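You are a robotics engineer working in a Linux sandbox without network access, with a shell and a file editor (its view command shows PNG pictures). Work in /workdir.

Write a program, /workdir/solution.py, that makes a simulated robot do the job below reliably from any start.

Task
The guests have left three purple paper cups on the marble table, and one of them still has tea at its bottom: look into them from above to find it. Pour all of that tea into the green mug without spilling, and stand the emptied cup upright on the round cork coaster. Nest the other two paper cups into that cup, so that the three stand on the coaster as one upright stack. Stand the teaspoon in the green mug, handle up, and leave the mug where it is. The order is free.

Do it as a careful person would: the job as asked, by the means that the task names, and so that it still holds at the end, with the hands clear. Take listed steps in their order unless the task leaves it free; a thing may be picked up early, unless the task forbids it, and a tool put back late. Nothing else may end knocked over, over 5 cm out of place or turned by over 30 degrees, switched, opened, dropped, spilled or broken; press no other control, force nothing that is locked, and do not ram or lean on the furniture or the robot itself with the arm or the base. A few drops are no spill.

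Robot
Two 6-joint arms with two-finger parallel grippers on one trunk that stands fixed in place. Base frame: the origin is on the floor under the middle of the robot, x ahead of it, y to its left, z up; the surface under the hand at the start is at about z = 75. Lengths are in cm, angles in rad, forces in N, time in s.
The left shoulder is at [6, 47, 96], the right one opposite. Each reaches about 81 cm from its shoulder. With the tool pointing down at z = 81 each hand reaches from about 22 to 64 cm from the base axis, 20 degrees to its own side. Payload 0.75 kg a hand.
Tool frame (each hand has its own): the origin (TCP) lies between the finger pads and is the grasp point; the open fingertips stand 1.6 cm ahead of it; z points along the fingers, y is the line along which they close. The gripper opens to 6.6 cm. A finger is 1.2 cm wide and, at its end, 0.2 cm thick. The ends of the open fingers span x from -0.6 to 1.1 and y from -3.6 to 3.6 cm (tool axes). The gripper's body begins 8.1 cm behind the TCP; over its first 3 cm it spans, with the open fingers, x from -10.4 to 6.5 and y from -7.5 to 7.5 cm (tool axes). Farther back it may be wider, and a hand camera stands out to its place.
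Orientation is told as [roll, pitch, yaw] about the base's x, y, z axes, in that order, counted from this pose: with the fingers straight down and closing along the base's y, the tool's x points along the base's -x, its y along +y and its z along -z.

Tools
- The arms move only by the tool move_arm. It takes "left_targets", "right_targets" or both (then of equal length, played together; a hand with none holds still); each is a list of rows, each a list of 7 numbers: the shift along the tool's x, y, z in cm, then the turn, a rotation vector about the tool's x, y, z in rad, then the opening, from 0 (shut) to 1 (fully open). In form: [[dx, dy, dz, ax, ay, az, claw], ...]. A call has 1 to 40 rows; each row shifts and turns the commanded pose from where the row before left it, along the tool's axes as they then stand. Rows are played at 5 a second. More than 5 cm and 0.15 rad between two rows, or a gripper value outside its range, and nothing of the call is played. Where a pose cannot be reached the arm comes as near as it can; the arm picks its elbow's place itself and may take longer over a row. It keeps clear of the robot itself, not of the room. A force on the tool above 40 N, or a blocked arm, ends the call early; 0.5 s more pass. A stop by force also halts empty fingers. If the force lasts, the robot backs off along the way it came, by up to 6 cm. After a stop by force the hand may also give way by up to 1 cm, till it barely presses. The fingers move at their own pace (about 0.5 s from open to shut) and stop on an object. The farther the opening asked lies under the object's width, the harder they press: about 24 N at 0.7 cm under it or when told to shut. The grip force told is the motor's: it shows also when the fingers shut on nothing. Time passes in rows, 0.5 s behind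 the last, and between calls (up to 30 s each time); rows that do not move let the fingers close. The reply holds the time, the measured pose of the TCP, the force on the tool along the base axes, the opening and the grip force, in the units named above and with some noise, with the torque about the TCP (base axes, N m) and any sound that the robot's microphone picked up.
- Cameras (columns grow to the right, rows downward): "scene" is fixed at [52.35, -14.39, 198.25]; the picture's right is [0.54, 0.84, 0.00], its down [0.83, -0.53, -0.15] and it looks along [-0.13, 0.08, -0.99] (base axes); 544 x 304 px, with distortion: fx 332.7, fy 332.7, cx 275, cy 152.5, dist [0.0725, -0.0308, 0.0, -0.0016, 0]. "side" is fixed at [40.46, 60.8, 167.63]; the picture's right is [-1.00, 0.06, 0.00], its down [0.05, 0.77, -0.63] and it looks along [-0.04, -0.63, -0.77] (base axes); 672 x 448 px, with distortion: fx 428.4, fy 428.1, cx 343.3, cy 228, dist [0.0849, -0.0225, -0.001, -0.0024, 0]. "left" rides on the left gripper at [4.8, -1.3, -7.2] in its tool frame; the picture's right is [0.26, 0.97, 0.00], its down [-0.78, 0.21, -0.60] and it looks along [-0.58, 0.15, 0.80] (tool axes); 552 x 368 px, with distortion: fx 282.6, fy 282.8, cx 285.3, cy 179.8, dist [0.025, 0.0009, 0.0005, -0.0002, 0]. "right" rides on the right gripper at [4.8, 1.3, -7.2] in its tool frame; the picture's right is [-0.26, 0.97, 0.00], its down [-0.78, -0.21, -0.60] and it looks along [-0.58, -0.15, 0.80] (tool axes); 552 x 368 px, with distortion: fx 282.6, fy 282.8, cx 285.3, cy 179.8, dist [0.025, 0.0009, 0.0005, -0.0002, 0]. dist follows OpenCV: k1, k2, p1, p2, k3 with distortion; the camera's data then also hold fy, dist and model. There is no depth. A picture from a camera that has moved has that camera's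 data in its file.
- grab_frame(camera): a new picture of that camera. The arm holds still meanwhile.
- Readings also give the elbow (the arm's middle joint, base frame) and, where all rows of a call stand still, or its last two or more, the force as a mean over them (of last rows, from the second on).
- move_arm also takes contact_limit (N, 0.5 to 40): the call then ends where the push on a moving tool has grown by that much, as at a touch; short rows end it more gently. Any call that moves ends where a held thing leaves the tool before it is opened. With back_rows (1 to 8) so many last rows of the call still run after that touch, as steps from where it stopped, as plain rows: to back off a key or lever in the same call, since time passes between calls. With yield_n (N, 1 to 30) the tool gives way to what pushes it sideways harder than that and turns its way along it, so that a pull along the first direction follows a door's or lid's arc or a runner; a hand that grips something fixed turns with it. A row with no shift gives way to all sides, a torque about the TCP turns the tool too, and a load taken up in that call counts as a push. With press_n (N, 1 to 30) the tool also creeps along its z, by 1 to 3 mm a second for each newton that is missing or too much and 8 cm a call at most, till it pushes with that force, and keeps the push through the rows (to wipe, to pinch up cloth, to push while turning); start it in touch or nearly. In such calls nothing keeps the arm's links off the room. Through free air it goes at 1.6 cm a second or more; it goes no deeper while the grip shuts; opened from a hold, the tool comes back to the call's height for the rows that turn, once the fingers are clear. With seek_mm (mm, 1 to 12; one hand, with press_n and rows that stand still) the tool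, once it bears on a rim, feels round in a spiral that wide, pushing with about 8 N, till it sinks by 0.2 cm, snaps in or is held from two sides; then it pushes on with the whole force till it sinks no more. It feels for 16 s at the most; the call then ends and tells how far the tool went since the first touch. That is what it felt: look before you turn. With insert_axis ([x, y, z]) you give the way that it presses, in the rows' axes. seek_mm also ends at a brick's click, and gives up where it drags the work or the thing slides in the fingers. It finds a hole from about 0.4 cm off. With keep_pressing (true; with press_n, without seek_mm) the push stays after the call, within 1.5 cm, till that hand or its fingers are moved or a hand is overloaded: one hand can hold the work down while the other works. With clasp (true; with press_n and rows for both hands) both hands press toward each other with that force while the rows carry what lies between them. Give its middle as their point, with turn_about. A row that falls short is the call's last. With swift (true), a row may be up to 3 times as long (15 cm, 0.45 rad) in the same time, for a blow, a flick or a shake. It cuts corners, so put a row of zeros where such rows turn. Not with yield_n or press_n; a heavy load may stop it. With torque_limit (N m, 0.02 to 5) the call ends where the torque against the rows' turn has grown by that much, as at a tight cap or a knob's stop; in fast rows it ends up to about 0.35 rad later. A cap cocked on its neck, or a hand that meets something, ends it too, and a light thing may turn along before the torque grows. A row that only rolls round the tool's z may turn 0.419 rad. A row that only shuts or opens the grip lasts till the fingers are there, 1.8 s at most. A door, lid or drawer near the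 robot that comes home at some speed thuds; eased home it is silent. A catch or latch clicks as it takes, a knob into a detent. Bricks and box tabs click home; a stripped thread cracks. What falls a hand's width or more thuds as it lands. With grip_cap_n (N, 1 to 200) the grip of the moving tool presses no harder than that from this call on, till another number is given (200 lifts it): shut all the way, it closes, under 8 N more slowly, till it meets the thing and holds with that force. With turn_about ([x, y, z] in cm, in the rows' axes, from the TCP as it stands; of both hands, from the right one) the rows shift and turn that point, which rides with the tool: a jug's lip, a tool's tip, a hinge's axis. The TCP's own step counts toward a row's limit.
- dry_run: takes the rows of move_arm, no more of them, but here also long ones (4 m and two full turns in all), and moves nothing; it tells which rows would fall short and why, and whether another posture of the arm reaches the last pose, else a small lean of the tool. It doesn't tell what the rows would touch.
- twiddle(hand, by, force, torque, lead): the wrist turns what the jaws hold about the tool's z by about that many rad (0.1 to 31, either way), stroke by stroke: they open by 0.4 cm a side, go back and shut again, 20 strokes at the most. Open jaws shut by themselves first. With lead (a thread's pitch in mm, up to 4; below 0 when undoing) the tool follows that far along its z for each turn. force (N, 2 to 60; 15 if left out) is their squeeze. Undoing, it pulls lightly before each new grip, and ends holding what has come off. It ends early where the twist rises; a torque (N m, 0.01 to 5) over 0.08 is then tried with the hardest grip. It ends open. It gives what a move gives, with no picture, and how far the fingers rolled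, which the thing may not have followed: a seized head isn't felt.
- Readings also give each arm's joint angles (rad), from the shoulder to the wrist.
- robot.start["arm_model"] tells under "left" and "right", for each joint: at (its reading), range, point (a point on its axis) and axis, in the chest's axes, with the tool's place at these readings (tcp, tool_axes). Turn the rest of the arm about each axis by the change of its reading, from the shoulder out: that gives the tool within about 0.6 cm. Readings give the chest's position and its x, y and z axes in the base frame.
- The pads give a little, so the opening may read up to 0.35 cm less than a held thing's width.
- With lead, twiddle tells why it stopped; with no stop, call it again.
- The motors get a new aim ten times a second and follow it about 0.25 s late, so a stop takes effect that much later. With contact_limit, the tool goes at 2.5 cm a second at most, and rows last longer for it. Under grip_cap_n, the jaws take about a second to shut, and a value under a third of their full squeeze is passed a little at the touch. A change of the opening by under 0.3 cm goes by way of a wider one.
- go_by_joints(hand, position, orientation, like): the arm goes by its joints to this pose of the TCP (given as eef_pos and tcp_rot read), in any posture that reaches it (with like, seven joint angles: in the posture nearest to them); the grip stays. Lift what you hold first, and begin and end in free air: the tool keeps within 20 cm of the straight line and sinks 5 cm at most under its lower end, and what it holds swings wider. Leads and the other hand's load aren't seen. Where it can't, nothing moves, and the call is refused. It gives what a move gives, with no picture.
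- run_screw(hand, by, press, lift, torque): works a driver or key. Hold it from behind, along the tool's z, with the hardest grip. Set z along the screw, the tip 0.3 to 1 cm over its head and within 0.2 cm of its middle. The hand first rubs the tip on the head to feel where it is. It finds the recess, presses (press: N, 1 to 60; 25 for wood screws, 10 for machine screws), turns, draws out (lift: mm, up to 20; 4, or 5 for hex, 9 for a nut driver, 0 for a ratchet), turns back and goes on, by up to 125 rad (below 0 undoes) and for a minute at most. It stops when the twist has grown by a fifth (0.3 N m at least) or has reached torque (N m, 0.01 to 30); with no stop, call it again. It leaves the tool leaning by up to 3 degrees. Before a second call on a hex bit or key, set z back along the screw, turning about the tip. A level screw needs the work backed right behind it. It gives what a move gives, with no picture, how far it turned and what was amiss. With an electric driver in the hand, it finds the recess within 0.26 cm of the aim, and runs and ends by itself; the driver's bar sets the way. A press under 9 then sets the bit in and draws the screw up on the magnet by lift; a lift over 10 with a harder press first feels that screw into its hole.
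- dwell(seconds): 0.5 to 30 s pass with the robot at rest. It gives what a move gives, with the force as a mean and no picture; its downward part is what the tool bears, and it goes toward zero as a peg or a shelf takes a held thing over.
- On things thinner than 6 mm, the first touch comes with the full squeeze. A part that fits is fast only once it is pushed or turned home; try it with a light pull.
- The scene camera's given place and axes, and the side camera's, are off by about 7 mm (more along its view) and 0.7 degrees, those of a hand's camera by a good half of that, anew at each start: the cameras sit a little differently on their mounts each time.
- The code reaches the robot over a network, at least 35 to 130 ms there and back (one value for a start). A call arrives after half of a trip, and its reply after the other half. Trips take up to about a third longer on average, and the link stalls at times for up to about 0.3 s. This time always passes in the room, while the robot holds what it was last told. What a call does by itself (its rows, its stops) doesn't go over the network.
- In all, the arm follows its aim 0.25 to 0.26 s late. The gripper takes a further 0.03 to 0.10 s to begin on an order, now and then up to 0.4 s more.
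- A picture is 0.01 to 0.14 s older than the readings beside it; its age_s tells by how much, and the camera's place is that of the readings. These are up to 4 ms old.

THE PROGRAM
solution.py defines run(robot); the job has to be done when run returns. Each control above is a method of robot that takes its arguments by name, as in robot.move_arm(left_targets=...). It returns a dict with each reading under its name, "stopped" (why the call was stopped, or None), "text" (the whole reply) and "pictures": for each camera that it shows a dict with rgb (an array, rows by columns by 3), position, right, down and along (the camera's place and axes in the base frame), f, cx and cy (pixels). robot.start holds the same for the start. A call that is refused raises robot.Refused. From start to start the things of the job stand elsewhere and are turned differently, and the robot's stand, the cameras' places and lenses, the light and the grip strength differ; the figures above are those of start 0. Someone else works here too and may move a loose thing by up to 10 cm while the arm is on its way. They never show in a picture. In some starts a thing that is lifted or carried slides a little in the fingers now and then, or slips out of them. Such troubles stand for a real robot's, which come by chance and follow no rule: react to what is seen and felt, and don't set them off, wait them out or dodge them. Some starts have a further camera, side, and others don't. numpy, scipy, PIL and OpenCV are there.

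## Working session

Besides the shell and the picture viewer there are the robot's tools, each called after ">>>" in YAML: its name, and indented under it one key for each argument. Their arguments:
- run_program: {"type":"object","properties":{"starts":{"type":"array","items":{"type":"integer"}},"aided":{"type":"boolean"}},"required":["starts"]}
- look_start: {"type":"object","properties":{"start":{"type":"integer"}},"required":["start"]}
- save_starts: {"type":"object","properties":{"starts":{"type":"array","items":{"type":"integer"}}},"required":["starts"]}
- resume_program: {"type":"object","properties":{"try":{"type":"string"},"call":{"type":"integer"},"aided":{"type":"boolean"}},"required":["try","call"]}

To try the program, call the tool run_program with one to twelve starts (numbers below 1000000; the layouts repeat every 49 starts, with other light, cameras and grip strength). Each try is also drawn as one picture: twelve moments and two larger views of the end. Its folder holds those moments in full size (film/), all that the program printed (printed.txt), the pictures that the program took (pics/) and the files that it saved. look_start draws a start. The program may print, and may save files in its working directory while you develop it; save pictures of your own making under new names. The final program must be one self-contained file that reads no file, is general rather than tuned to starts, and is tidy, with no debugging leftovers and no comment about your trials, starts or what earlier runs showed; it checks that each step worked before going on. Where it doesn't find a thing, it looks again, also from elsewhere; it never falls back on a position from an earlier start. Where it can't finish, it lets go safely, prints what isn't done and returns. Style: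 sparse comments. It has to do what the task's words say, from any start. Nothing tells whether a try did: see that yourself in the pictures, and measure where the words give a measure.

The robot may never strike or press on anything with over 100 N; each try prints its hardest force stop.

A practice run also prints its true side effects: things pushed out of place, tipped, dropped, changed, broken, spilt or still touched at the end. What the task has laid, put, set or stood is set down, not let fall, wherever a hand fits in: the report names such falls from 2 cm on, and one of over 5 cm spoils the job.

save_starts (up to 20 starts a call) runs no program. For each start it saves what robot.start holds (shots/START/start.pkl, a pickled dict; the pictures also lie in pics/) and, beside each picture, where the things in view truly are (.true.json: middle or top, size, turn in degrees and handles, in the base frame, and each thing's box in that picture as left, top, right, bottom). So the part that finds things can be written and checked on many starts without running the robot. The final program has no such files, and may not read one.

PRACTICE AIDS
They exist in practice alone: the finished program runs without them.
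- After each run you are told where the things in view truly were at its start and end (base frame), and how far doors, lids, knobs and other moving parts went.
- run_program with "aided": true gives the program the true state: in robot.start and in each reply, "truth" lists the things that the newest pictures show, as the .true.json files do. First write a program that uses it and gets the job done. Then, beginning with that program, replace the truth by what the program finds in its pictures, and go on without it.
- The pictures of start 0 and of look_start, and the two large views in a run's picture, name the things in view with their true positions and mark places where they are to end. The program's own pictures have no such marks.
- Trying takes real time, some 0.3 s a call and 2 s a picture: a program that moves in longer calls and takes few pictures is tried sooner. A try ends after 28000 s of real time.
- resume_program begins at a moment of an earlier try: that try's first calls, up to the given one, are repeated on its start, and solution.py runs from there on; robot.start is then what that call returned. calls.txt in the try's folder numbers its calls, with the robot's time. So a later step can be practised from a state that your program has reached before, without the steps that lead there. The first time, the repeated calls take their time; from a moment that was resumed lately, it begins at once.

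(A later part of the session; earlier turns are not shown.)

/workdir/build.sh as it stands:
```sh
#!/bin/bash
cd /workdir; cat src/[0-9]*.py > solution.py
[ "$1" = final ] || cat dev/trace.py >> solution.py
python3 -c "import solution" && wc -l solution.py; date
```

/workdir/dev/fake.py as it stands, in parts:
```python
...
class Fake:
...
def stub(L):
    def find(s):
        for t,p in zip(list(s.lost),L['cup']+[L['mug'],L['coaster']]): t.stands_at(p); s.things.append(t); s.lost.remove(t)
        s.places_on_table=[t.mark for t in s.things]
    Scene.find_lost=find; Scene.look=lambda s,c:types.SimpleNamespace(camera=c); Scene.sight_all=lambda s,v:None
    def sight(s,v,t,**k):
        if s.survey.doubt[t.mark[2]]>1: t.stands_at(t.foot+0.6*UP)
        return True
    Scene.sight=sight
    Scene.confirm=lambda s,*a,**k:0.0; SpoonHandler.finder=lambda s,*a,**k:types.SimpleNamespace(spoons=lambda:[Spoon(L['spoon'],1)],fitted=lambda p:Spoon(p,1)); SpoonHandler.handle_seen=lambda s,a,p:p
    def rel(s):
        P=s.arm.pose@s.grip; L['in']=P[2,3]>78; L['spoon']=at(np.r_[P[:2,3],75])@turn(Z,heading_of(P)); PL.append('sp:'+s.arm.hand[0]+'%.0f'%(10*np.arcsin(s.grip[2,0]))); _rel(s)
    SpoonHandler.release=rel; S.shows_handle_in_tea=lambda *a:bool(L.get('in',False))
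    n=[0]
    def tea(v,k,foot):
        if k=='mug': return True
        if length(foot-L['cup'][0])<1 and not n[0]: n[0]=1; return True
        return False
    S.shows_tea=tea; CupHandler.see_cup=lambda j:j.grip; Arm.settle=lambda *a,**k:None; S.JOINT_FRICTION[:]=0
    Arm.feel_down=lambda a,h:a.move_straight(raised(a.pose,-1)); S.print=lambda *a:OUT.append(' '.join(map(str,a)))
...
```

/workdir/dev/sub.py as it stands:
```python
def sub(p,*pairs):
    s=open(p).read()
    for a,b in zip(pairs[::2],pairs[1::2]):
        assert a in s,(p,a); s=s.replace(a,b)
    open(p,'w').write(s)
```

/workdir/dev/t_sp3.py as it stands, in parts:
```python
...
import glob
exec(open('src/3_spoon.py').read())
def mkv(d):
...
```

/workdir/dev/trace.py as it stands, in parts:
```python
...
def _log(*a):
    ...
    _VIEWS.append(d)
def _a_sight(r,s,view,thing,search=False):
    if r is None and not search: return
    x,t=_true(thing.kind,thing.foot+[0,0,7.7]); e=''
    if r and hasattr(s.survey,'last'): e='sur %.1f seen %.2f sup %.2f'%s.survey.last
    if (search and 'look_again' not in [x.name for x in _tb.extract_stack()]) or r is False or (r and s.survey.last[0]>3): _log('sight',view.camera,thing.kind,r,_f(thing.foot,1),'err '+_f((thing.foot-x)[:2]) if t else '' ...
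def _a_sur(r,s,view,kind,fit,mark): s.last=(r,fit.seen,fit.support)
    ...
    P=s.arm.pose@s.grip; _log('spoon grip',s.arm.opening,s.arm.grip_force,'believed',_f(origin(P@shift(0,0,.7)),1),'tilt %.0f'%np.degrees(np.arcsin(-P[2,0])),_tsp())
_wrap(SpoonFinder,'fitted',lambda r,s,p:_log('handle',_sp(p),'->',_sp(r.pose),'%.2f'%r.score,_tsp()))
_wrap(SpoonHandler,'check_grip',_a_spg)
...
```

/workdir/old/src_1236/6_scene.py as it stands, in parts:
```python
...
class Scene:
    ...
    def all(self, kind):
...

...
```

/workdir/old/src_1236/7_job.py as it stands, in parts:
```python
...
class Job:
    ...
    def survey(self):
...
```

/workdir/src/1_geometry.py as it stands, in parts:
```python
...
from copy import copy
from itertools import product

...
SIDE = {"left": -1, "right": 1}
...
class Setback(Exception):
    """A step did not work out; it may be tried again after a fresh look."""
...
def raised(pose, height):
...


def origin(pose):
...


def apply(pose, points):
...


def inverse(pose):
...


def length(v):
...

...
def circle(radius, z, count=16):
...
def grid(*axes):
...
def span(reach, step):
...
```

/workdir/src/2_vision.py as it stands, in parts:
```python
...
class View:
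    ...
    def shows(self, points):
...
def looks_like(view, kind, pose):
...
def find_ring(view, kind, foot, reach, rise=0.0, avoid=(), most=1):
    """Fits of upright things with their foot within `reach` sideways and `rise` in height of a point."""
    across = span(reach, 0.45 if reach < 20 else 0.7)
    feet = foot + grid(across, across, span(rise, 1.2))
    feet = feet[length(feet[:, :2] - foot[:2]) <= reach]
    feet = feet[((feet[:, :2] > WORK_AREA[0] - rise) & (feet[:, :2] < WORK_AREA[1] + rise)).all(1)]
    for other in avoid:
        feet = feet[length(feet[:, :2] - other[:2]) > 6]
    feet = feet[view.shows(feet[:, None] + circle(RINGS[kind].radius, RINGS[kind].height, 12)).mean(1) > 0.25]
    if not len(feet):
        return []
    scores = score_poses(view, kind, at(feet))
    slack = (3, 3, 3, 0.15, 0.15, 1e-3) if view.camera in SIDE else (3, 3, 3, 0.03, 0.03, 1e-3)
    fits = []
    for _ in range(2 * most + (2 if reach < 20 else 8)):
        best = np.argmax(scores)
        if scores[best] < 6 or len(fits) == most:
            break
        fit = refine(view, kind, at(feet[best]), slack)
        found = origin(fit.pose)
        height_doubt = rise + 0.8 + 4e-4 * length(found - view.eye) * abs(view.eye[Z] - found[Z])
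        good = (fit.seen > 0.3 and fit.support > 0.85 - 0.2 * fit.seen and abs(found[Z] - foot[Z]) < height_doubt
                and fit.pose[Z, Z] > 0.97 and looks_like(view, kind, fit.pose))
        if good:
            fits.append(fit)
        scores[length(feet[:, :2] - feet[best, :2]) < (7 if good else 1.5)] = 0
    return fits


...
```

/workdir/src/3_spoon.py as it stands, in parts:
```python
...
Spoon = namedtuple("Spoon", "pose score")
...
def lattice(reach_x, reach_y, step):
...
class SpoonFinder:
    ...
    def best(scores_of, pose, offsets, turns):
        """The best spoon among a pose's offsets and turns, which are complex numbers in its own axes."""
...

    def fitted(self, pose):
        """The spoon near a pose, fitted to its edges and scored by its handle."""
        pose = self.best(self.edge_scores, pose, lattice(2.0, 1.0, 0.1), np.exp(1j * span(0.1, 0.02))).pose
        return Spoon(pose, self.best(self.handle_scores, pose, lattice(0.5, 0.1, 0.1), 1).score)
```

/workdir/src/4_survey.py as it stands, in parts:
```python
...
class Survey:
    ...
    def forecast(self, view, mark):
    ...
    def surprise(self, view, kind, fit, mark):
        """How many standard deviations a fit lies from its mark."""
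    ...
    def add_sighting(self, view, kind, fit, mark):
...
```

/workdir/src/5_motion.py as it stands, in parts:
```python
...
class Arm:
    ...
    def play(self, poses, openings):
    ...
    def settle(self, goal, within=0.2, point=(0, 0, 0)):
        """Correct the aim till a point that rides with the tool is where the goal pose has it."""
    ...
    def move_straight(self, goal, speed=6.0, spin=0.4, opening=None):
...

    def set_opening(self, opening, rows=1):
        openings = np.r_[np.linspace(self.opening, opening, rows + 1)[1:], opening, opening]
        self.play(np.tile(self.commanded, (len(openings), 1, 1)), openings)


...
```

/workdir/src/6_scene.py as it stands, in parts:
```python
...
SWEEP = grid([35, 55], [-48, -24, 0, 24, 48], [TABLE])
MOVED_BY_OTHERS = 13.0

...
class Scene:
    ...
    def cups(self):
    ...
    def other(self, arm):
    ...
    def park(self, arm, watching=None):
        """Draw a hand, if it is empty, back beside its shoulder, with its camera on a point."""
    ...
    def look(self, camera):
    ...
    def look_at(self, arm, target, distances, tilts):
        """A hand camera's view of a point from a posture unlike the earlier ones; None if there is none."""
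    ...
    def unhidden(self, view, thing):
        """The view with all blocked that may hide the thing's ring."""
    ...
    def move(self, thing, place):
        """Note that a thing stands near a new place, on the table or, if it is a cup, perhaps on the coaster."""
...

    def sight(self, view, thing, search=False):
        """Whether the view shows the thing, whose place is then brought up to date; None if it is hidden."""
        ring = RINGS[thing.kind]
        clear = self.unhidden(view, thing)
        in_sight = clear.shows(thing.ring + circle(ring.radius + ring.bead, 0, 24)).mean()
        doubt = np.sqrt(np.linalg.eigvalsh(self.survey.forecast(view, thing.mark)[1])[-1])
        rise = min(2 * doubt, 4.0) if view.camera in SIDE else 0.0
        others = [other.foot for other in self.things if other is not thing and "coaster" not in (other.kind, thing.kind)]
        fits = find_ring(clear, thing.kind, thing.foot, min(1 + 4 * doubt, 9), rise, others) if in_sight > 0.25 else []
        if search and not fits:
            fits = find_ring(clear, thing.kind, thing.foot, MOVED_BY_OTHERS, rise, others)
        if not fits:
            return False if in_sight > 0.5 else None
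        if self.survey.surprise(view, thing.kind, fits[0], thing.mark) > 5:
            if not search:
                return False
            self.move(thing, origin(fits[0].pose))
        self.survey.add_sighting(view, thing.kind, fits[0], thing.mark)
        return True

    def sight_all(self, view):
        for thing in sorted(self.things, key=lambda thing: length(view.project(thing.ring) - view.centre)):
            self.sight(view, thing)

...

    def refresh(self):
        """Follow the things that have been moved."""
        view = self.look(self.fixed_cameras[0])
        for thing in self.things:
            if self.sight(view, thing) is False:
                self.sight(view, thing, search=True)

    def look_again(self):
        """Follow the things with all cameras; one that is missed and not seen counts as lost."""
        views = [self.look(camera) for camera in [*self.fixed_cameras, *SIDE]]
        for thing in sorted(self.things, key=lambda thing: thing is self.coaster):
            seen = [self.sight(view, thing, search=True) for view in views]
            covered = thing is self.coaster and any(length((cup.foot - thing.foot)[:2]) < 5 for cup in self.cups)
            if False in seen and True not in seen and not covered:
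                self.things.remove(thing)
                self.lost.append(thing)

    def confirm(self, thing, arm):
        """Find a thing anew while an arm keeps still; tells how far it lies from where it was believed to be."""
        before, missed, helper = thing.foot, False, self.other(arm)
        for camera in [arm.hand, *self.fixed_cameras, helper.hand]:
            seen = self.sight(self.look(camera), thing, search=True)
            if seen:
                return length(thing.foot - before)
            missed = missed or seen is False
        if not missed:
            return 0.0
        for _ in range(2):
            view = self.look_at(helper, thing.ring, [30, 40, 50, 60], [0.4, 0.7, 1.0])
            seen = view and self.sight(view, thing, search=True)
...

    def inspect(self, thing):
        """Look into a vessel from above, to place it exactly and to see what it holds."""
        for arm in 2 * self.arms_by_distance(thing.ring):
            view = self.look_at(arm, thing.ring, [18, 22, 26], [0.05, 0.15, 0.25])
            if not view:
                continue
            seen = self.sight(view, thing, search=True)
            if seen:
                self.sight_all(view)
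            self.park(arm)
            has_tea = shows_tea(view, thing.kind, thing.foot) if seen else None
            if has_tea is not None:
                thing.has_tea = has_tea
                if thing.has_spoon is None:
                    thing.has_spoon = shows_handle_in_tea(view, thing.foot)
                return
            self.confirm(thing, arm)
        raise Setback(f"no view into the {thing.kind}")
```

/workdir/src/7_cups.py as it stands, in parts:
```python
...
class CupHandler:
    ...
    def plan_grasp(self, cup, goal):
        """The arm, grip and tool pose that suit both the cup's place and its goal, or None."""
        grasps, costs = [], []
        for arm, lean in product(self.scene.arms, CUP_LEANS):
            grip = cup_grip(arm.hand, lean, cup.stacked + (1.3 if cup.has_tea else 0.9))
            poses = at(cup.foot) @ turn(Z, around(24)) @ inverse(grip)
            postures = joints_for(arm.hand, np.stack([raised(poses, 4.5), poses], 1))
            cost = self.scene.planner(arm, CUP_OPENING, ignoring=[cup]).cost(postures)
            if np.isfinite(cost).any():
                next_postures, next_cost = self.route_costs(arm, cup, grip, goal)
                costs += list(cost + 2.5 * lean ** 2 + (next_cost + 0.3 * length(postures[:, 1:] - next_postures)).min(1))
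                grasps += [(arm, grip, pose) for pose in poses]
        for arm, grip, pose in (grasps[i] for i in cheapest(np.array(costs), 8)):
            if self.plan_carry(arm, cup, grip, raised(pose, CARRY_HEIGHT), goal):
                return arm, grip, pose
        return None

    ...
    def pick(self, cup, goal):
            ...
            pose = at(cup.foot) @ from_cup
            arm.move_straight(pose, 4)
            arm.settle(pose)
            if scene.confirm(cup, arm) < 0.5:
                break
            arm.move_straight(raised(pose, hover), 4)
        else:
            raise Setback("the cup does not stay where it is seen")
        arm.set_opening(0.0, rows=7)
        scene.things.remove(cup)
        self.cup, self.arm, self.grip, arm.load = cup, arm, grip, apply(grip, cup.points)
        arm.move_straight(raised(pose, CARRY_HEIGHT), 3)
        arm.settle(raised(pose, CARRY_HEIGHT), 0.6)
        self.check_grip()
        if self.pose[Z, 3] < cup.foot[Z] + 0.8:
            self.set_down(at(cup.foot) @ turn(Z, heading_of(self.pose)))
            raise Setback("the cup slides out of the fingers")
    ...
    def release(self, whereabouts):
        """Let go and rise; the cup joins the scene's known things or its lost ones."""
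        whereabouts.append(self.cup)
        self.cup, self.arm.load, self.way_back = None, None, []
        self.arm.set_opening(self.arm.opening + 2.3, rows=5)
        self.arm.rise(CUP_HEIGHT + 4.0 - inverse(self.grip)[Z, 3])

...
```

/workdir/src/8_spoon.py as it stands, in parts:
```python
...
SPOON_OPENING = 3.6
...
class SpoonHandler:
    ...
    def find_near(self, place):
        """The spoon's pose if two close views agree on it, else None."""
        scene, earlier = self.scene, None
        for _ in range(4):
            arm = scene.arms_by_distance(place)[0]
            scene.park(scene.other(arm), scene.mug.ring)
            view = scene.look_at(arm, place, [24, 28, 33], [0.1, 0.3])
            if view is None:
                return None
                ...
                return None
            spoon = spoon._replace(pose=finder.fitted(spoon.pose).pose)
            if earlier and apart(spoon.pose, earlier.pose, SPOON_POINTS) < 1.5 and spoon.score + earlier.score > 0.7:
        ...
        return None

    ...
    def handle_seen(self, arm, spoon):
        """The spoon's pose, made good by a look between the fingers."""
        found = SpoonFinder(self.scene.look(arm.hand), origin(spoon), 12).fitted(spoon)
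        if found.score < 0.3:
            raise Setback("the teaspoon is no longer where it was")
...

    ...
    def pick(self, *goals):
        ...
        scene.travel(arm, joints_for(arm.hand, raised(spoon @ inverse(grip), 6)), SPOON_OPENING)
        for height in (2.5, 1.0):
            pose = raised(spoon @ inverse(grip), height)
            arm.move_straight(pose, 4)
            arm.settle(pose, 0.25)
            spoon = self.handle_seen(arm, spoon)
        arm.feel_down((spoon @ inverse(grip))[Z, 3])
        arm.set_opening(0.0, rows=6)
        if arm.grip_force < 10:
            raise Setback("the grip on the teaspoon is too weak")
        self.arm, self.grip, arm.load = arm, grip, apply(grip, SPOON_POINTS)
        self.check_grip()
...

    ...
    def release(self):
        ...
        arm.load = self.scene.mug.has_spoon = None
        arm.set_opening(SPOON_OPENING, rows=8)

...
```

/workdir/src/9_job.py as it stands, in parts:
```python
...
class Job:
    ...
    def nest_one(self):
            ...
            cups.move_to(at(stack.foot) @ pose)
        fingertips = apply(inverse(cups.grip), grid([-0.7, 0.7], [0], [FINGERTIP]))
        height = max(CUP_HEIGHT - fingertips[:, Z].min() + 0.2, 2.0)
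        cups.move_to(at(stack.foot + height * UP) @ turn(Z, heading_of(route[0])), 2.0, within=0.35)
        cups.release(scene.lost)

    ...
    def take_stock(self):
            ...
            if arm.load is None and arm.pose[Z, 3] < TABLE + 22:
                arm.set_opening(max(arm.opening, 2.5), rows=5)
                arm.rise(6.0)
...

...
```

```bash
cd /workdir && python3 - <<'E'
import sys; sys.path.insert(0,'dev')
from sub import sub
sub('src/5_motion.py',
'''    def set_opening(self, opening, rows=1):
        openings = np.r_[np.linspace(self.opening, opening, rows + 1)[1:], opening, opening]
        self.play(np.tile(self.commanded, (len(openings), 1, 1)), openings)
''','''    def move_fingers(self, *openings):
        self.play(np.tile(self.commanded, (len(openings), 1, 1)), openings)

    def open(self, opening):
        self.move_fingers(*np.linspace(self.opening, opening, 8)[1:], opening, opening)

    def shut(self):
        """The last step is a long one, since a small step onto a thing leaves the grip weak."""
        self.move_fingers(*np.linspace(self.opening, 1.4, 5)[1:], 1.4, 0.0, 0.0, 0.0)
        if self.grip_force < 10:
            raise Setback(f"the {self.hand} hand's grip is too weak")
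''')
sub('src/7_cups.py',
"arm.set_opening(0.0, rows=7)","arm.shut()",
"self.arm.set_opening(self.arm.opening + 2.3, rows=5)","self.arm.open(3.2)",
"(1.3 if cup.has_tea else 0.9)","(1.3 if cup.has_tea else 0.5)")
sub('src/8_spoon.py',
'''        arm.set_opening(0.0, rows=6)
        if arm.grip_force < 10:
            raise Setback("the grip on the teaspoon is too weak")
''','''        arm.shut()
''',"arm.set_opening(SPOON_OPENING, rows=8)","arm.open(SPOON_OPENING)",
"finder.fitted(spoon.pose).pose","finder.fitted(spoon.pose, 2.0).pose",
".fitted(spoon)\n        if found.score < 0.3:",".fitted(spoon, 0.6)\n        if found.score < 5:",
'''        for height in (2.5, 1.0):
            pose = raised(spoon @ inverse(grip), height)
            arm.move_straight(pose, 4)
            arm.settle(pose, 0.25)
            spoon = self.handle_seen(arm, spoon)
''','''        for height in (2.5, 1.0):
            pose = raised(spoon @ inverse(grip), height)
            arm.move_straight(pose, 4)
            arm.settle(pose, 0.25)
            spoon = self.handle_seen(arm, spoon)
''')
sub('src/3_spoon.py',
'''    def fitted(self, pose):
        """The spoon near a pose, fitted to its edges and scored by its handle."""
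        pose = self.best(self.edge_scores, pose, lattice(2.0, 1.0, 0.1), np.exp(1j * span(0.1, 0.02))).pose
        return Spoon(pose, self.best(self.handle_scores, pose, lattice(0.5, 0.1, 0.1), 1).score)
''','''    def fitted(self, pose, lengthwise):
        return self.best(self.edge_scores, pose, lattice(lengthwise, 1.0, 0.1), np.exp(1j * span(0.1, 0.015)))
''')
sub('src/9_job.py',
"arm.set_opening(max(arm.opening, 2.5), rows=5)","arm.open(max(arm.opening, 3.2))",
'''        fingertips = apply(inverse(cups.grip), grid([-0.7, 0.7], [0], [FINGERTIP]))
        height = max(CUP_HEIGHT - fingertips[:, Z].min() + 0.2, 2.0)
''','''        fingertips = apply(inverse(cups.grip), grid([-0.6, 1.1], [0], [FINGERTIP]))
        height = max(CUP_HEIGHT - fingertips[:, Z].min() + 0.75, 2.2)
''',"2.0, within=0.35)\n        cups.release","2.0, within=0.3)\n        cups.release")
sub('src/6_scene.py',
'''            if not search:
                return False
            self.move''','''            if not search or fits[0].support < 1.02 - 0.25 * fits[0].seen:
                return missed
            self.move''',
'''        if not fits:
            return False if in_sight > 0.5 else None
''','''        missed = False if in_sight > 0.5 else None
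        if not fits:
            return missed
''')
sub('dev/trace.py',"lambda r,s,p:_log('handle'","lambda r,s,p,a:_log('handle'")
sub('dev/fake.py',"fitted=lambda p:","fitted=lambda p,a:")
E
grep -n set_opening src/*; ./build.sh; python3 dev/fake.py 0 9 16 19| cut -c1-120; grep -h "sur [0-9]*\.[0-9] " runs/0{08,09,10}*/out.txt | awk '{for(i=1;i<=NF;i++) if($i=="sur" && $(i+1)>5) print}' | cut -c1-150
```

```text
1838 solution.py
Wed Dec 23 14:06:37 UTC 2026
0 All done. mu:r0 co:l0 cu:l0 cu:l2 sp:r4 sim 314 calls 102 cpu 6 [39.8 -1.3] [ 40. -20.]
9 All done. mu:- cu:l4 mu:r2 co:l0 cu:l0 cu:l4 sp:r1 sim 343 calls 113 cpu 7 [46.4 11.2] [ 46. -15.]
16 All done. mu:l0 cu:l0 cu:l4 sp:r1 sim 306 calls 92 cpu 7 [40.3 20.1] [43.  8.]
19 All done. mu:r5 co:l0 cu:l0 cu:l0 sp:r3 sp:r4 sim 366 calls 120 cpu 8 [50.2  3.1] [ 43. -20.]
116   224    sight left cup True [60.7 15.3 75.0] err [-0.18 0.19] sur 63.8 seen 0.48 sup 1.00 
 87   166    sight left cup True [44.2 5.9 75.0] err [-0.48 -0.25] sur 5.2 seen 0.56 sup 0.80 
126   238     sight left cup True [64.0 28.6 75.0] err [0.06 0.34] sur 64.7 seen 0.40 sup 1.00 
110   212    sight left mug True [26.9 -28.3 75.0] err [1.79 -13.43] sur 25.5 seen 0.58 sup 0.89 
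110   212    sight right mug True [25.5 -14.5 75.0] err [0.39 0.34] sur 17.6 seen 1.00 sup 1.00 
145   289     sight left cup True [59.1 26.8 75.0] err [0.07 0.22] sur 58.7 seen 0.40 sup 1.00 
147   291     sight left cup True [61.6 29.2 75.0] err [-0.00 0.27] sur 28.2 seen 0.48 sup 1.00 
219   430    sight left mug True [30.2 -27.7 75.0] err [5.09 -12.91] sur 25.8 seen 0.91 sup 0.72 
219   430    sight right mug True [25.5 -14.6 75.0] err [0.44 0.20] sur 12.7 seen 0.73 sup 1.00 
 99   189     sight left cup True [44.4 42.6 75.0] err [-0.17 -0.18] sur 41.9 seen 0.50 sup 0.96 
 58   103    sight scene mug True [37.4 -12.4 75.0] err [-5.11 7.50] sur 54.7 seen 0.40 sup 0.82 
 66   109    sight right cup True [56.5 41.1 75.0] err [0.94 -1.11] sur 33.5 seen 0.50 sup 0.85 
 66   109    sight side mug True [42.6 -19.6 75.0] err [0.04 0.30] sur 39.7 seen 0.88 sup 0.99 
129   202    sight left cup True [59.6 26.6 75.0] err [-0.28 0.25] sur 26.6 seen 1.00 sup 1.00 
122   235     sight left cup True [56.5 22.5 75.0] err [0.60 0.50] sur 60.9 seen 0.65 sup 0.97 
125   239     sight left cup True [55.3 22.6 75.0] err [0.45 0.51] sur 11.7 seen 0.81 sup 0.99 
```

```bash
cd /workdir && python3 - <<'E'
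import sys; sys.path.insert(0,'dev')
from sub import sub
s=open('src/6_scene.py').read()
a=s.index('    def sight(self'); b=s.index('    def sight_all')
s=s[:a]+'''    def sight(self, view, thing, leeway=0.0):
        """Whether the view shows the thing, which may have moved by the leeway; None if its place is hidden."""
        ring = RINGS[thing.kind]
        clear = self.unhidden(view, thing)
        missed = False if clear.shows(thing.ring + circle(ring.radius + ring.bead, 0, 24)).mean() > 0.5 else None
        doubt = np.sqrt(np.linalg.eigvalsh(self.survey.forecast(view, thing.mark)[1])[-1])
        rise = min(2 * doubt, 4.0) if view.camera in SIDE else 0.0
        others = [other.foot for other in self.things if other is not thing and "coaster" not in (other.kind, thing.kind)]
        fits = find_ring(clear, thing.kind, thing.foot, min(1 + 4 * doubt, 9) + leeway, rise, others)
        if not fits:
            return missed
        if self.survey.surprise(view, thing.kind, fits[0], thing.mark) > 5:
            if not leeway or fits[0].support < 1.02 - 0.25 * fits[0].seen:
                return missed
            self.move(thing, origin(fits[0].pose))
        self.survey.add_sighting(view, thing.kind, fits[0], thing.mark)
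        return True

    def track(self, thing, cameras):
        """Sight a thing about where it was or, if no camera shows it there, farther off."""
        views, missed = [], None
        for camera in cameras:
            views.append(self.look(camera))
            seen = self.sight(views[-1], thing, 0.5)
            if seen:
                return True
            missed = missed if seen is None else False
        return any(self.sight(view, thing, MOVED_BY_OTHERS) for view in views) or missed

'''+s[b:]
a=s.index('    def refresh(self'); b=s.index('    def inspect')
s=s[:a]+'''    def refresh(self):
        """Follow the things that have been moved; gives those that no camera finds where they should show."""
        view = self.look(self.fixed_cameras[0])
        return [thing for thing in sorted(self.things, key=lambda thing: thing is self.coaster)
                if self.sight(view, thing) is False and not self.covered(thing)
                and self.track(thing, [*self.fixed_cameras, *SIDE]) is False]

    def covered(self, thing):
        return thing is self.coaster and any(length((cup.foot - thing.foot)[:2]) < 5 for cup in self.cups)

    def look_again(self):
        for thing in self.refresh():
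            self.things.remove(thing)
            self.lost.append(thing)

    def confirm(self, thing, arm):
        """Find a thing anew while an arm keeps still; tells how far it lies from where it was believed to be."""
        before, helper = thing.foot, self.other(arm)
        seen = self.track(thing, [arm.hand, *self.fixed_cameras, helper.hand])
        for _ in range(2):
            if seen is False:
                view = self.look_at(helper, thing.ring, [30, 40, 50, 60], [0.4, 0.7, 1.0])
                seen = bool(view and self.sight(view, thing, MOVED_BY_OTHERS))
                self.park(helper, thing.ring)
        if seen is False:
            raise Setback(f"the {thing.kind} is no longer where it was")
        return length(thing.foot - before)

'''+s[b:]
s=s.replace("self.sight(view, thing, search=True)","self.sight(view, thing) or self.sight(view, thing, MOVED_BY_OTHERS)").replace("MOVED_BY_OTHERS = 13.0","MOVED_BY_OTHERS = 11.0")
open('src/6_scene.py','w').write(s)
sub('src/2_vision.py',"and fit.pose[Z, Z] > 0.97 and looks_like(view, kind, fit.pose))","and fit.pose[Z, Z] > 0.97 and all(length((found - other)[:2]) > 6 for other in avoid)\n                and looks_like(view, kind, fit.pose))")
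sub('dev/trace.py',"def _a_sight(r,s,view,thing,search=False):","def _a_sight(r,s,view,thing,search=0):","_log('sight',view.camera,","_log('sight'+'*'*(search>5),view.camera,")
sub('dev/fake.py',"def sight(s,v,t,**k)","def sight(s,v,t,*k)")
E
grep -n "search" src/*; ./build.sh; python3 dev/fake.py 0 9 | cut -c1-120
```

```text
src/9_job.py:67:        """A missing cup is in the stack if that has grown; else it is searched for like the other things."""
1840 solution.py
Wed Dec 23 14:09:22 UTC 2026
0 All done. mu:r0 co:l0 cu:l0 cu:l2 sp:r4 sim 314 calls 102 cpu 7 [39.8 -1.3] [ 40. -20.]
9 All done. mu:- cu:l4 mu:r2 co:l0 cu:l0 cu:l4 sp:r1 sim 343 calls 113 cpu 7 [46.4 11.2] [ 46. -15.]
```

```bash
cd /workdir && python3 - <<'E'
import sys; sys.path.insert(0,'dev')
from sub import sub
s=open('src/6_scene.py').read()
a=s.index('    def track(self'); b=s.index('    def sight_all')
s=s[:a]+'''    def track(self, thing, views):
        """Sight a thing about where it was or, if no view shows it there, farther off."""
        good_views, missed = [], None
        for view in views:
            seen = self.sight(view, thing, 0.5)
            if seen:
                return True
            if view.camera in self.fixed_cameras or length(thing.ring - view.eye) < 60:
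                good_views.append(view)
                missed = missed if seen is None else False
        return any(self.sight(view, thing, MOVED_BY_OTHERS) for view in good_views) or missed

'''+s[b:]
a=s.index('    def refresh(self'); b=s.index('    def covered')
s=s[:a]+'''    def refresh(self):
        """Follow the things that have been moved; gives those that are not found where they should show."""
        look = cache(self.look)
        return [thing for thing in sorted(self.things, key=lambda thing: thing is self.coaster)
                if not self.covered(thing) and self.track(thing, map(look, [*self.fixed_cameras, *SIDE])) is False]

'''+s[b:]
s=s.replace("self.track(thing, [arm.hand, *self.fixed_cameras, helper.hand])","self.track(thing, map(self.look, [arm.hand, *self.fixed_cameras, helper.hand]))")
s=s.replace("self.sight(view, thing) or self.sight(view, thing, MOVED_BY_OTHERS)","self.track(thing, [view])").replace("bool(view and self.sight(view, thing, MOVED_BY_OTHERS))","bool(view and self.track(thing, [view]))").replace("[30, 40, 50, 60]","[28, 38, 48, 58]")
open('src/6_scene.py','w').write(s)
sub('src/1_geometry.py',"from itertools","from functools import cache\nfrom itertools")
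E
python3 --version; ./build.sh; python3 dev/fake.py 0 9 | cut -c1-120
```

```text
Python 3.13.15
1841 solution.py
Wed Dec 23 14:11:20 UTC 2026
0 All done. mu:r0 co:l0 cu:l0 cu:l2 sp:r4 sim 314 calls 102 cpu 6 [39.8 -1.3] [ 40. -20.]
9 All done. mu:- cu:l4 mu:r2 co:l0 cu:l0 cu:l4 sp:r1 sim 343 calls 113 cpu 9 [46.4 11.2] [ 46. -15.]
```

>>> run_program:
  starts: [49,50,51,52,53,55,58,60,16,17,18,19]
  aided: true

```text
start 49: the program ran to its end; ended at 398 s after 225 calls; force stops 0; side effects: none; picture: runs/012_start49/film.png
truly, at the start (base frame, cm): used paper cup middle [39.8, -1.3, 82.7], turned -71.0 degrees; mug middle [40.4, -18.5, 79.7], turned 87.0 degrees; coaster top [33.0, 15.1, 75.6], turned -134.0 degrees; used paper cup middle [55.4, 8.2, 82.7], turned 87.0 degrees; used paper cup middle [46.4, 30.4, 82.7], turned 56.0 degrees; cup far top [55.4, 8.2, 75.9], turned 87.0 degrees; teaspoon middle [45.4, -54.3, 75.7], turned 117.0 degrees; mug green top [40.3, -20.3, 75.7], turned 87.0 degrees; coaster middle [33.0, 15.1, 75.3], turned -134.0 degrees
truly, at the end (base frame, cm): used paper cup middle [32.3, 15.6, 83.3], turned -57.0 degrees; mug middle [40.4, -18.5, 79.7], turned 87.0 degrees; coaster top [33.0, 15.1, 75.6], turned -134.0 degrees; used paper cup middle [32.3, 15.6, 84.7], turned 33.0 degrees; cup near top [32.3, 15.6, 76.5], turned -57.0 degrees; used paper cup middle [32.3, 15.6, 86.3], turned 83.0 degrees; cup right top [32.3, 15.6, 77.8], turned 33.0 degrees; teaspoon middle [42.2, -22.1, 82.3], turned 138.0 degrees; mug green top [40.3, -20.3, 75.7], turned 87.0 degrees
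All done.

start 50: the program ran to its end; ended at 372 s after 196 calls; force stops 0; side effects: none; picture: runs/012_start50/film.png
truly, at the start (base frame, cm): used paper cup middle [38.3, 18.8, 82.7], turned -175.0 degrees; mug middle [43.9, -2.6, 79.7], turned -53.0 degrees; coaster top [33.2, 43.0, 75.6], turned 83.0 degrees; used paper cup middle [61.3, 26.9, 82.7], turned 66.0 degrees; used paper cup middle [46.4, 35.6, 82.7], turned 70.0 degrees; teaspoon middle [39.9, -43.9, 75.7], turned 145.0 degrees; mug green top [42.8, -1.2, 75.7], turned -53.0 degrees; coaster middle [33.2, 43.0, 75.3], turned 83.0 degrees
truly, at the end (base frame, cm): used paper cup middle [33.0, 42.8, 83.3], turned -125.0 degrees; mug middle [43.9, -2.6, 79.7], turned -53.0 degrees; coaster top [33.2, 43.0, 75.6], turned 84.0 degrees; used paper cup middle [33.0, 42.8, 84.8], turned 75.0 degrees; cup near top [33.0, 42.8, 76.5], turned -125.0 degrees; used paper cup middle [33.0, 42.8, 86.2], turned 111.0 degrees; cup right top [33.0, 42.8, 78.0], turned 75.0 degrees; teaspoon middle [45.3, -1.2, 82.3], turned 174.0 degrees; mug green top [42.8, -1.2, 75.7], turned -53.0 degrees; coaster middle [33.2, 43.0, 75.3], turned 84.0 degrees
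All done.

start 51: the program ran to its end; ended at 369 s after 197 calls; force stops 0; side effects: none; picture: runs/012_start51/film.png
truly, at the start (base frame, cm): used paper cup middle [31.3, 15.8, 82.7], turned -20.0 degrees; mug middle [36.0, 1.5, 79.7], turned -47.0 degrees; coaster top [34.1, 30.7, 75.6], turned 99.0 degrees; used paper cup middle [55.1, 31.1, 82.7], turned -1.0 degrees; used paper cup middle [42.2, 45.7, 82.7], turned 126.0 degrees; cup far top [55.1, 31.1, 75.9], turned -1.0 degrees; teaspoon middle [29.8, -45.3, 75.7], turned -100.0 degrees; mug green top [34.8, 2.8, 75.7], turned -47.0 degrees; coaster middle [34.1, 30.7, 75.3], turned 99.0 degrees
truly, at the end (base frame, cm): used paper cup middle [34.0, 31.1, 83.3], turned 14.0 degrees; mug middle [36.0, 1.5, 79.7], turned -47.0 degrees; coaster top [34.1, 30.7, 75.6], turned 99.0 degrees; used paper cup middle [34.0, 31.1, 85.2], turned 114.0 degrees; cup near top [34.0, 31.1, 76.5], turned 14.0 degrees; used paper cup middle [34.0, 31.1, 86.5], turned -12.0 degrees; cup right top [34.0, 31.1, 78.3], turned 114.0 degrees; teaspoon middle [34.6, 5.3, 82.3], turned -89.0 degrees; mug green top [34.8, 2.8, 75.7], turned -47.0 degrees; coaster middle [34.1, 30.7, 75.3], turned 99.0 degrees
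All done.

start 52: the program ran to its end; ended at 360 s after 193 calls; force stops 0; side effects: none; picture: runs/012_start52/film.png
truly, at the start (base frame, cm): used paper cup middle [32.7, 16.2, 82.7], turned -97.0 degrees; mug middle [35.6, 1.6, 79.7], turned 169.0 degrees; coaster top [44.6, 36.7, 75.6], turned -110.0 degrees; used paper cup middle [59.7, 28.1, 82.7], turned 101.0 degrees; used paper cup middle [40.4, 50.9, 82.7], turned 69.0 degrees; cup far top [59.7, 28.1, 75.9], turned 101.0 degrees; teaspoon middle [39.4, -40.9, 75.7], turned -45.0 degrees; mug green top [37.4, 1.3, 75.7], turned 169.0 degrees; coaster middle [44.6, 36.7, 75.3], turned -110.0 degrees
truly, at the end (base frame, cm): used paper cup middle [44.1, 36.6, 83.3], turned -59.0 degrees; mug middle [35.6, 1.6, 79.7], turned 169.0 degrees; coaster top [44.6, 36.7, 75.6], turned -110.0 degrees; used paper cup middle [44.1, 36.6, 85.1], turned 42.0 degrees; cup near top [44.1, 36.6, 76.5], turned -59.0 degrees; used paper cup middle [44.1, 36.6, 86.5], turned 113.0 degrees; cup right top [44.1, 36.6, 78.3], turned 42.0 degrees; teaspoon middle [37.4, 3.8, 82.3], turned -89.0 degrees; mug green top [37.4, 1.3, 75.7], turned 169.0 degrees; coaster middle [44.6, 36.7, 75.3], turned -110.0 degrees
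All done.

start 53: the program ran to its end; ended at 359 s after 192 calls; force stops 0; side effects: none; picture: runs/012_start53/film.png
truly, at the start (base frame, cm): used paper cup middle [37.0, 17.7, 82.7], turned 59.0 degrees; mug middle [36.6, -3.2, 79.7], turned -58.0 degrees; coaster top [32.2, 33.4, 75.6], turned -30.0 degrees; used paper cup middle [58.3, 25.0, 82.7], turned 144.0 degrees; used paper cup middle [38.7, 48.6, 82.7], turned -48.0 degrees; cup far top [58.3, 25.0, 75.9], turned 144.0 degrees; teaspoon middle [40.3, -32.6, 75.7], turned 121.0 degrees; mug green top [35.6, -1.7, 75.7], turned -58.0 degrees; coaster middle [32.2, 33.4, 75.3], turned -30.0 degrees
truly, at the end (base frame, cm): used paper cup middle [32.0, 33.2, 83.3], turned 88.0 degrees; mug middle [36.6, -3.2, 79.7], turned -58.0 degrees; coaster top [32.2, 33.4, 75.6], turned -30.0 degrees; used paper cup middle [32.0, 33.2, 84.7], turned -56.0 degrees; cup near top [32.0, 33.2, 76.5], turned 88.0 degrees; used paper cup middle [32.1, 33.2, 86.4], turned 130.0 degrees; cup right top [32.0, 33.2, 77.8], turned -56.0 degrees; teaspoon middle [37.6, -1.2, 82.0], turned -161.0 degrees; mug green top [35.6, -1.7, 75.7], turned -58.0 degrees; coaster middle [32.2, 33.4, 75.3], turned -30.0 degrees
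All done.

start 55: the program ran to its end; ended at 411 s after 232 calls; force stops 0; side effects: none; picture: runs/012_start55/film.png
truly, at the start (base frame, cm): used paper cup middle [39.9, 9.8, 82.7], turned -39.0 degrees; mug middle [44.1, -11.1, 79.7], turned -64.0 degrees; coaster top [33.3, 36.2, 75.6], turned -77.0 degrees; used paper cup middle [63.3, 29.0, 82.7], turned 94.0 degrees; used paper cup middle [45.5, 45.8, 82.7], turned -179.0 degrees; cup far top [63.3, 29.0, 75.9], turned 94.0 degrees; teaspoon middle [41.2, -39.9, 75.7], turned 179.0 degrees; mug green top [43.3, -9.5, 75.7], turned -64.0 degrees; coaster middle [33.3, 36.2, 75.3], turned -77.0 degrees
truly, at the end (base frame, cm): used paper cup middle [33.2, 35.8, 83.3], turned -8.0 degrees; mug middle [44.1, -11.1, 79.7], turned -64.0 degrees; coaster top [33.3, 36.2, 75.6], turned -77.0 degrees; used paper cup middle [33.2, 35.8, 85.1], turned 166.0 degrees; cup near top [33.2, 35.8, 76.5], turned -8.0 degrees; used paper cup middle [33.2, 35.8, 86.8], turned 28.0 degrees; cup right top [33.2, 35.8, 78.2], turned 166.0 degrees; teaspoon middle [42.2, -7.4, 82.2], turned -68.0 degrees; mug green top [43.3, -9.5, 75.7], turned -64.0 degrees; coaster middle [33.3, 36.2, 75.3], turned -77.0 degrees
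All done.

start 58: the program ran to its end; ended at 436 s after 262 calls; force stops 0; side effects: none; picture: runs/012_start58/film.png
truly, at the start (base frame, cm): used paper cup middle [46.4, 11.2, 82.7], turned 134.0 degrees; mug middle [47.8, -15.7, 79.7], turned -33.0 degrees; coaster top [41.5, 26.9, 75.6], turned 53.0 degrees; used paper cup middle [66.4, 23.6, 82.7], turned -57.0 degrees; used paper cup middle [51.0, 48.1, 82.7], turned 167.0 degrees; cup far top [66.4, 23.6, 75.9], turned -57.0 degrees; teaspoon middle [40.8, -33.5, 75.7], turned -85.0 degrees; mug green top [46.3, -14.7, 75.7], turned -33.0 degrees; coaster middle [41.5, 26.9, 75.3], turned 53.0 degrees
truly, at the end (base frame, cm): used paper cup middle [40.8, 26.7, 83.3], turned 146.0 degrees; mug middle [47.8, -15.7, 79.7], turned -33.0 degrees; coaster top [41.5, 26.9, 75.6], turned 53.0 degrees; used paper cup middle [40.8, 26.7, 84.7], turned 129.0 degrees; cup near top [40.8, 26.7, 76.5], turned 146.0 degrees; used paper cup middle [40.8, 26.7, 86.0], turned -69.0 degrees; cup right top [40.8, 26.7, 77.8], turned 129.0 degrees; teaspoon middle [45.8, -12.9, 81.9], turned -74.0 degrees; mug green top [46.3, -14.7, 75.7], turned -33.0 degrees
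All done.

start 60: the program ran to its end; ended at 362 s after 200 calls; force stops 0; side effects: none; picture: runs/012_start60/film.png
truly, at the start (base frame, cm): used paper cup middle [29.9, 14.0, 82.7], turned 148.0 degrees; mug middle [45.2, -3.4, 79.7], turned -128.0 degrees; coaster top [34.8, 31.7, 75.6], turned 104.0 degrees; used paper cup middle [51.8, 26.8, 82.7], turned 46.0 degrees; used paper cup middle [43.6, 46.6, 82.7], turned 118.0 degrees; cup far top [51.8, 26.8, 75.9], turned 46.0 degrees; teaspoon middle [28.0, -39.1, 75.7], turned -71.0 degrees; mug green top [46.3, -2.0, 75.7], turned -128.0 degrees; coaster middle [34.8, 31.7, 75.3], turned 104.0 degrees
truly, at the end (base frame, cm): used paper cup middle [35.1, 31.5, 83.3], turned -167.0 degrees; mug middle [45.2, -3.4, 79.7], turned -128.0 degrees; coaster top [34.9, 31.8, 75.6], turned 104.0 degrees; used paper cup middle [35.1, 31.5, 84.7], turned 104.0 degrees; cup near top [35.1, 31.5, 76.5], turned -167.0 degrees; used paper cup middle [35.1, 31.5, 86.0], turned 49.0 degrees; cup right top [35.2, 31.5, 77.8], turned 104.0 degrees; teaspoon middle [46.4, 0.5, 82.3], turned -91.0 degrees; mug green top [46.3, -2.0, 75.7], turned -128.0 degrees; coaster middle [34.9, 31.8, 75.3], turned 104.0 degrees
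All done.

start 16: the program ran to its end; ended at 360 s after 190 calls; force stops 0; side effects: none; picture: runs/012_start16/film.png
truly, at the start (base frame, cm): used paper cup middle [40.3, 20.1, 82.7], turned 87.0 degrees; mug middle [41.8, 5.9, 79.7], turned -115.0 degrees; coaster top [32.5, 34.3, 75.6], turned 18.0 degrees; used paper cup middle [67.1, 28.7, 82.7], turned -65.0 degrees; used paper cup middle [49.7, 42.4, 82.7], turned 153.0 degrees; cup far top [67.1, 28.7, 75.9], turned -65.0 degrees; teaspoon middle [49.1, -47.2, 75.7], turned -28.0 degrees; mug green top [42.6, 7.5, 75.7], turned -115.0 degrees; coaster middle [32.5, 34.3, 75.3], turned 18.0 degrees
truly, at the end (base frame, cm): used paper cup middle [32.5, 33.9, 83.3], turned 98.0 degrees; mug middle [41.8, 5.9, 79.7], turned -115.0 degrees; coaster top [32.5, 34.3, 75.6], turned 18.0 degrees; used paper cup middle [32.5, 33.9, 84.7], turned 134.0 degrees; cup near top [32.5, 33.9, 76.5], turned 98.0 degrees; used paper cup middle [32.5, 33.9, 86.4], turned -113.0 degrees; cup right top [32.5, 33.9, 77.8], turned 134.0 degrees; teaspoon middle [42.7, 9.6, 82.1], turned -89.0 degrees; mug green top [42.6, 7.5, 75.7], turned -115.0 degrees; coaster middle [32.5, 34.3, 75.3], turned 18.0 degrees
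All done.

start 17: the program ran to its end; ended at 415 s after 213 calls; force stops 0; side effects: none; picture: runs/012_start17/film.png
truly, at the start (base frame, cm): used paper cup middle [37.9, 20.6, 82.7], turned 35.0 degrees; mug middle [39.2, -5.0, 79.7], turned 27.0 degrees; coaster top [33.7, 37.2, 75.6], turned 158.0 degrees; used paper cup middle [60.2, 34.2, 82.7], turned 22.0 degrees; used paper cup middle [45.2, 56.2, 82.7], turned -179.0 degrees; teaspoon middle [41.4, -40.4, 75.7], turned 176.0 degrees; mug green top [37.6, -5.8, 75.7], turned 27.0 degrees; coaster middle [33.7, 37.2, 75.3], turned 158.0 degrees
truly, at the end (base frame, cm): used paper cup middle [34.0, 36.7, 83.3], turned 79.0 degrees; mug middle [39.2, -5.0, 79.7], turned 27.0 degrees; coaster top [33.7, 37.2, 75.6], turned 158.0 degrees; used paper cup middle [34.0, 36.7, 84.7], turned 151.0 degrees; cup near top [34.0, 36.7, 76.5], turned 79.0 degrees; used paper cup middle [34.0, 36.7, 86.2], turned 22.0 degrees; cup right top [34.0, 36.7, 77.8], turned 151.0 degrees; teaspoon middle [35.7, -4.2, 82.3], turned -47.0 degrees; mug green top [37.6, -5.8, 75.7], turned 27.0 degrees; coaster middle [33.7, 37.2, 75.3], turned 158.0 degrees
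All done.

start 18: the program ran to its end; ended at 591 s after 278 calls; force stops 0; side effects: cup near tipped; picture: runs/012_start18/film.png
truly, at the start (base frame, cm): used paper cup middle [32.6, 12.2, 82.7], turned 159.0 degrees; mug middle [36.5, -12.6, 79.7], turned 127.0 degrees; coaster top [29.0, 25.5, 75.6], turned -90.0 degrees; used paper cup middle [56.3, 23.9, 82.7], turned 52.0 degrees; used paper cup middle [37.8, 38.9, 82.7], turned 140.0 degrees; teaspoon middle [29.6, -43.2, 75.7], turned -57.0 degrees; mug green top [37.6, -14.0, 75.7], turned 127.0 degrees; coaster middle [29.0, 25.5, 75.3], turned -90.0 degrees
truly, at the end (base frame, cm): used paper cup middle [43.1, -5.1, 78.8], turned -174.0 degrees; mug middle [36.5, -12.6, 79.7], turned 127.0 degrees; coaster top [29.0, 25.5, 75.6], turned -90.0 degrees; used paper cup middle [56.3, 23.9, 82.7], turned 52.0 degrees; cup near top [38.9, 0.3, 78.0], turned -174.0 degrees; used paper cup middle [37.8, 38.9, 82.7], turned 140.0 degrees; cup far top [56.3, 23.9, 75.9], turned 52.0 degrees; teaspoon middle [29.6, -43.2, 75.7], turned -57.0 degrees; mug green top [37.6, -14.0, 75.7], turned 127.0 degrees
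Setback: the cup is no longer where it was
Setback: not found standing: cup
Setback: not found standing: cup
Setback: not found standing: cup
Setback: not found standing: cup
Setback: not found standing: cup
Not done: pouring the tea into the mug; standing the emptied cup on the coaster; nesting the other two cups; standing the teaspoon in the mug

start 19: the program ran to its end; ended at 439 s after 248 calls; force stops 0; side effects: none; picture: runs/012_start19/film.png
truly, at the start (base frame, cm): used paper cup middle [50.2, 3.1, 82.7], turned -148.0 degrees; mug middle [42.2, -18.1, 79.7], turned 101.0 degrees; coaster top [39.1, 32.5, 75.6], turned -144.0 degrees; used paper cup middle [59.9, 26.3, 82.7], turned -161.0 degrees; used paper cup middle [55.6, 42.2, 82.7], turned -18.0 degrees; cup far top [59.9, 26.3, 75.9], turned -161.0 degrees; teaspoon middle [51.2, -52.7, 75.7], turned -177.0 degrees; mug green top [42.5, -19.8, 75.7], turned 101.0 degrees; coaster middle [39.1, 32.5, 75.3], turned -144.0 degrees
truly, at the end (base frame, cm): used paper cup middle [39.3, 33.1, 83.3], turned -125.0 degrees; mug middle [42.2, -18.1, 79.7], turned 101.0 degrees; coaster top [39.1, 32.5, 75.6], turned -144.0 degrees; used paper cup middle [39.3, 33.1, 84.7], turned -35.0 degrees; cup near top [39.3, 33.1, 76.5], turned -125.0 degrees; used paper cup middle [39.3, 33.1, 86.0], turned -160.0 degrees; cup right top [39.3, 33.1, 77.8], turned -35.0 degrees; teaspoon middle [41.3, -17.6, 82.3], turned -64.0 degrees; mug green top [42.5, -19.8, 75.7], turned 101.0 degrees; coaster middle [39.1, 32.5, 75.3], turned -144.0 degrees
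All done.
```

```bash
cd /workdir && ls && ls runs | tail -30 && wc -l src/*.py && wc -l runs/012_start18/out.txt && cat runs/012_start18/printed.txt | tail -30
```

```text
build.sh
dev
mont.py
old
out.txt
pics
runs
shots
solution.py
src
start0
v
009_start2
009_start3
009_start4
009_start7
009_start8
010_start11
010_start12
010_start13
010_start14
010_start15
010_start16
010_start17
010_start18
010_start19
010_start5
010_start56
010_start57
011_start11
012_start16
012_start17
012_start18
012_start19
012_start49
012_start50
012_start51
012_start52
012_start53
012_start55
012_start58
012_start60
  186 src/1_geometry.py
  261 src/2_vision.py
  118 src/3_spoon.py
  123 src/4_survey.py
  256 src/5_motion.py
  259 src/6_scene.py
  200 src/7_cups.py
  169 src/8_spoon.py
  163 src/9_job.py
 1735 total
116 runs/012_start18/out.txt
Setback: the cup is no longer where it was
Setback: not found standing: cup
Setback: not found standing: cup
Setback: not found standing: cup
Setback: not found standing: cup
Setback: not found standing: cup
Not done: pouring the tea into the mug; standing the emptied cup on the coaster; nesting the other two cups; standing the teaspoon in the mug
```

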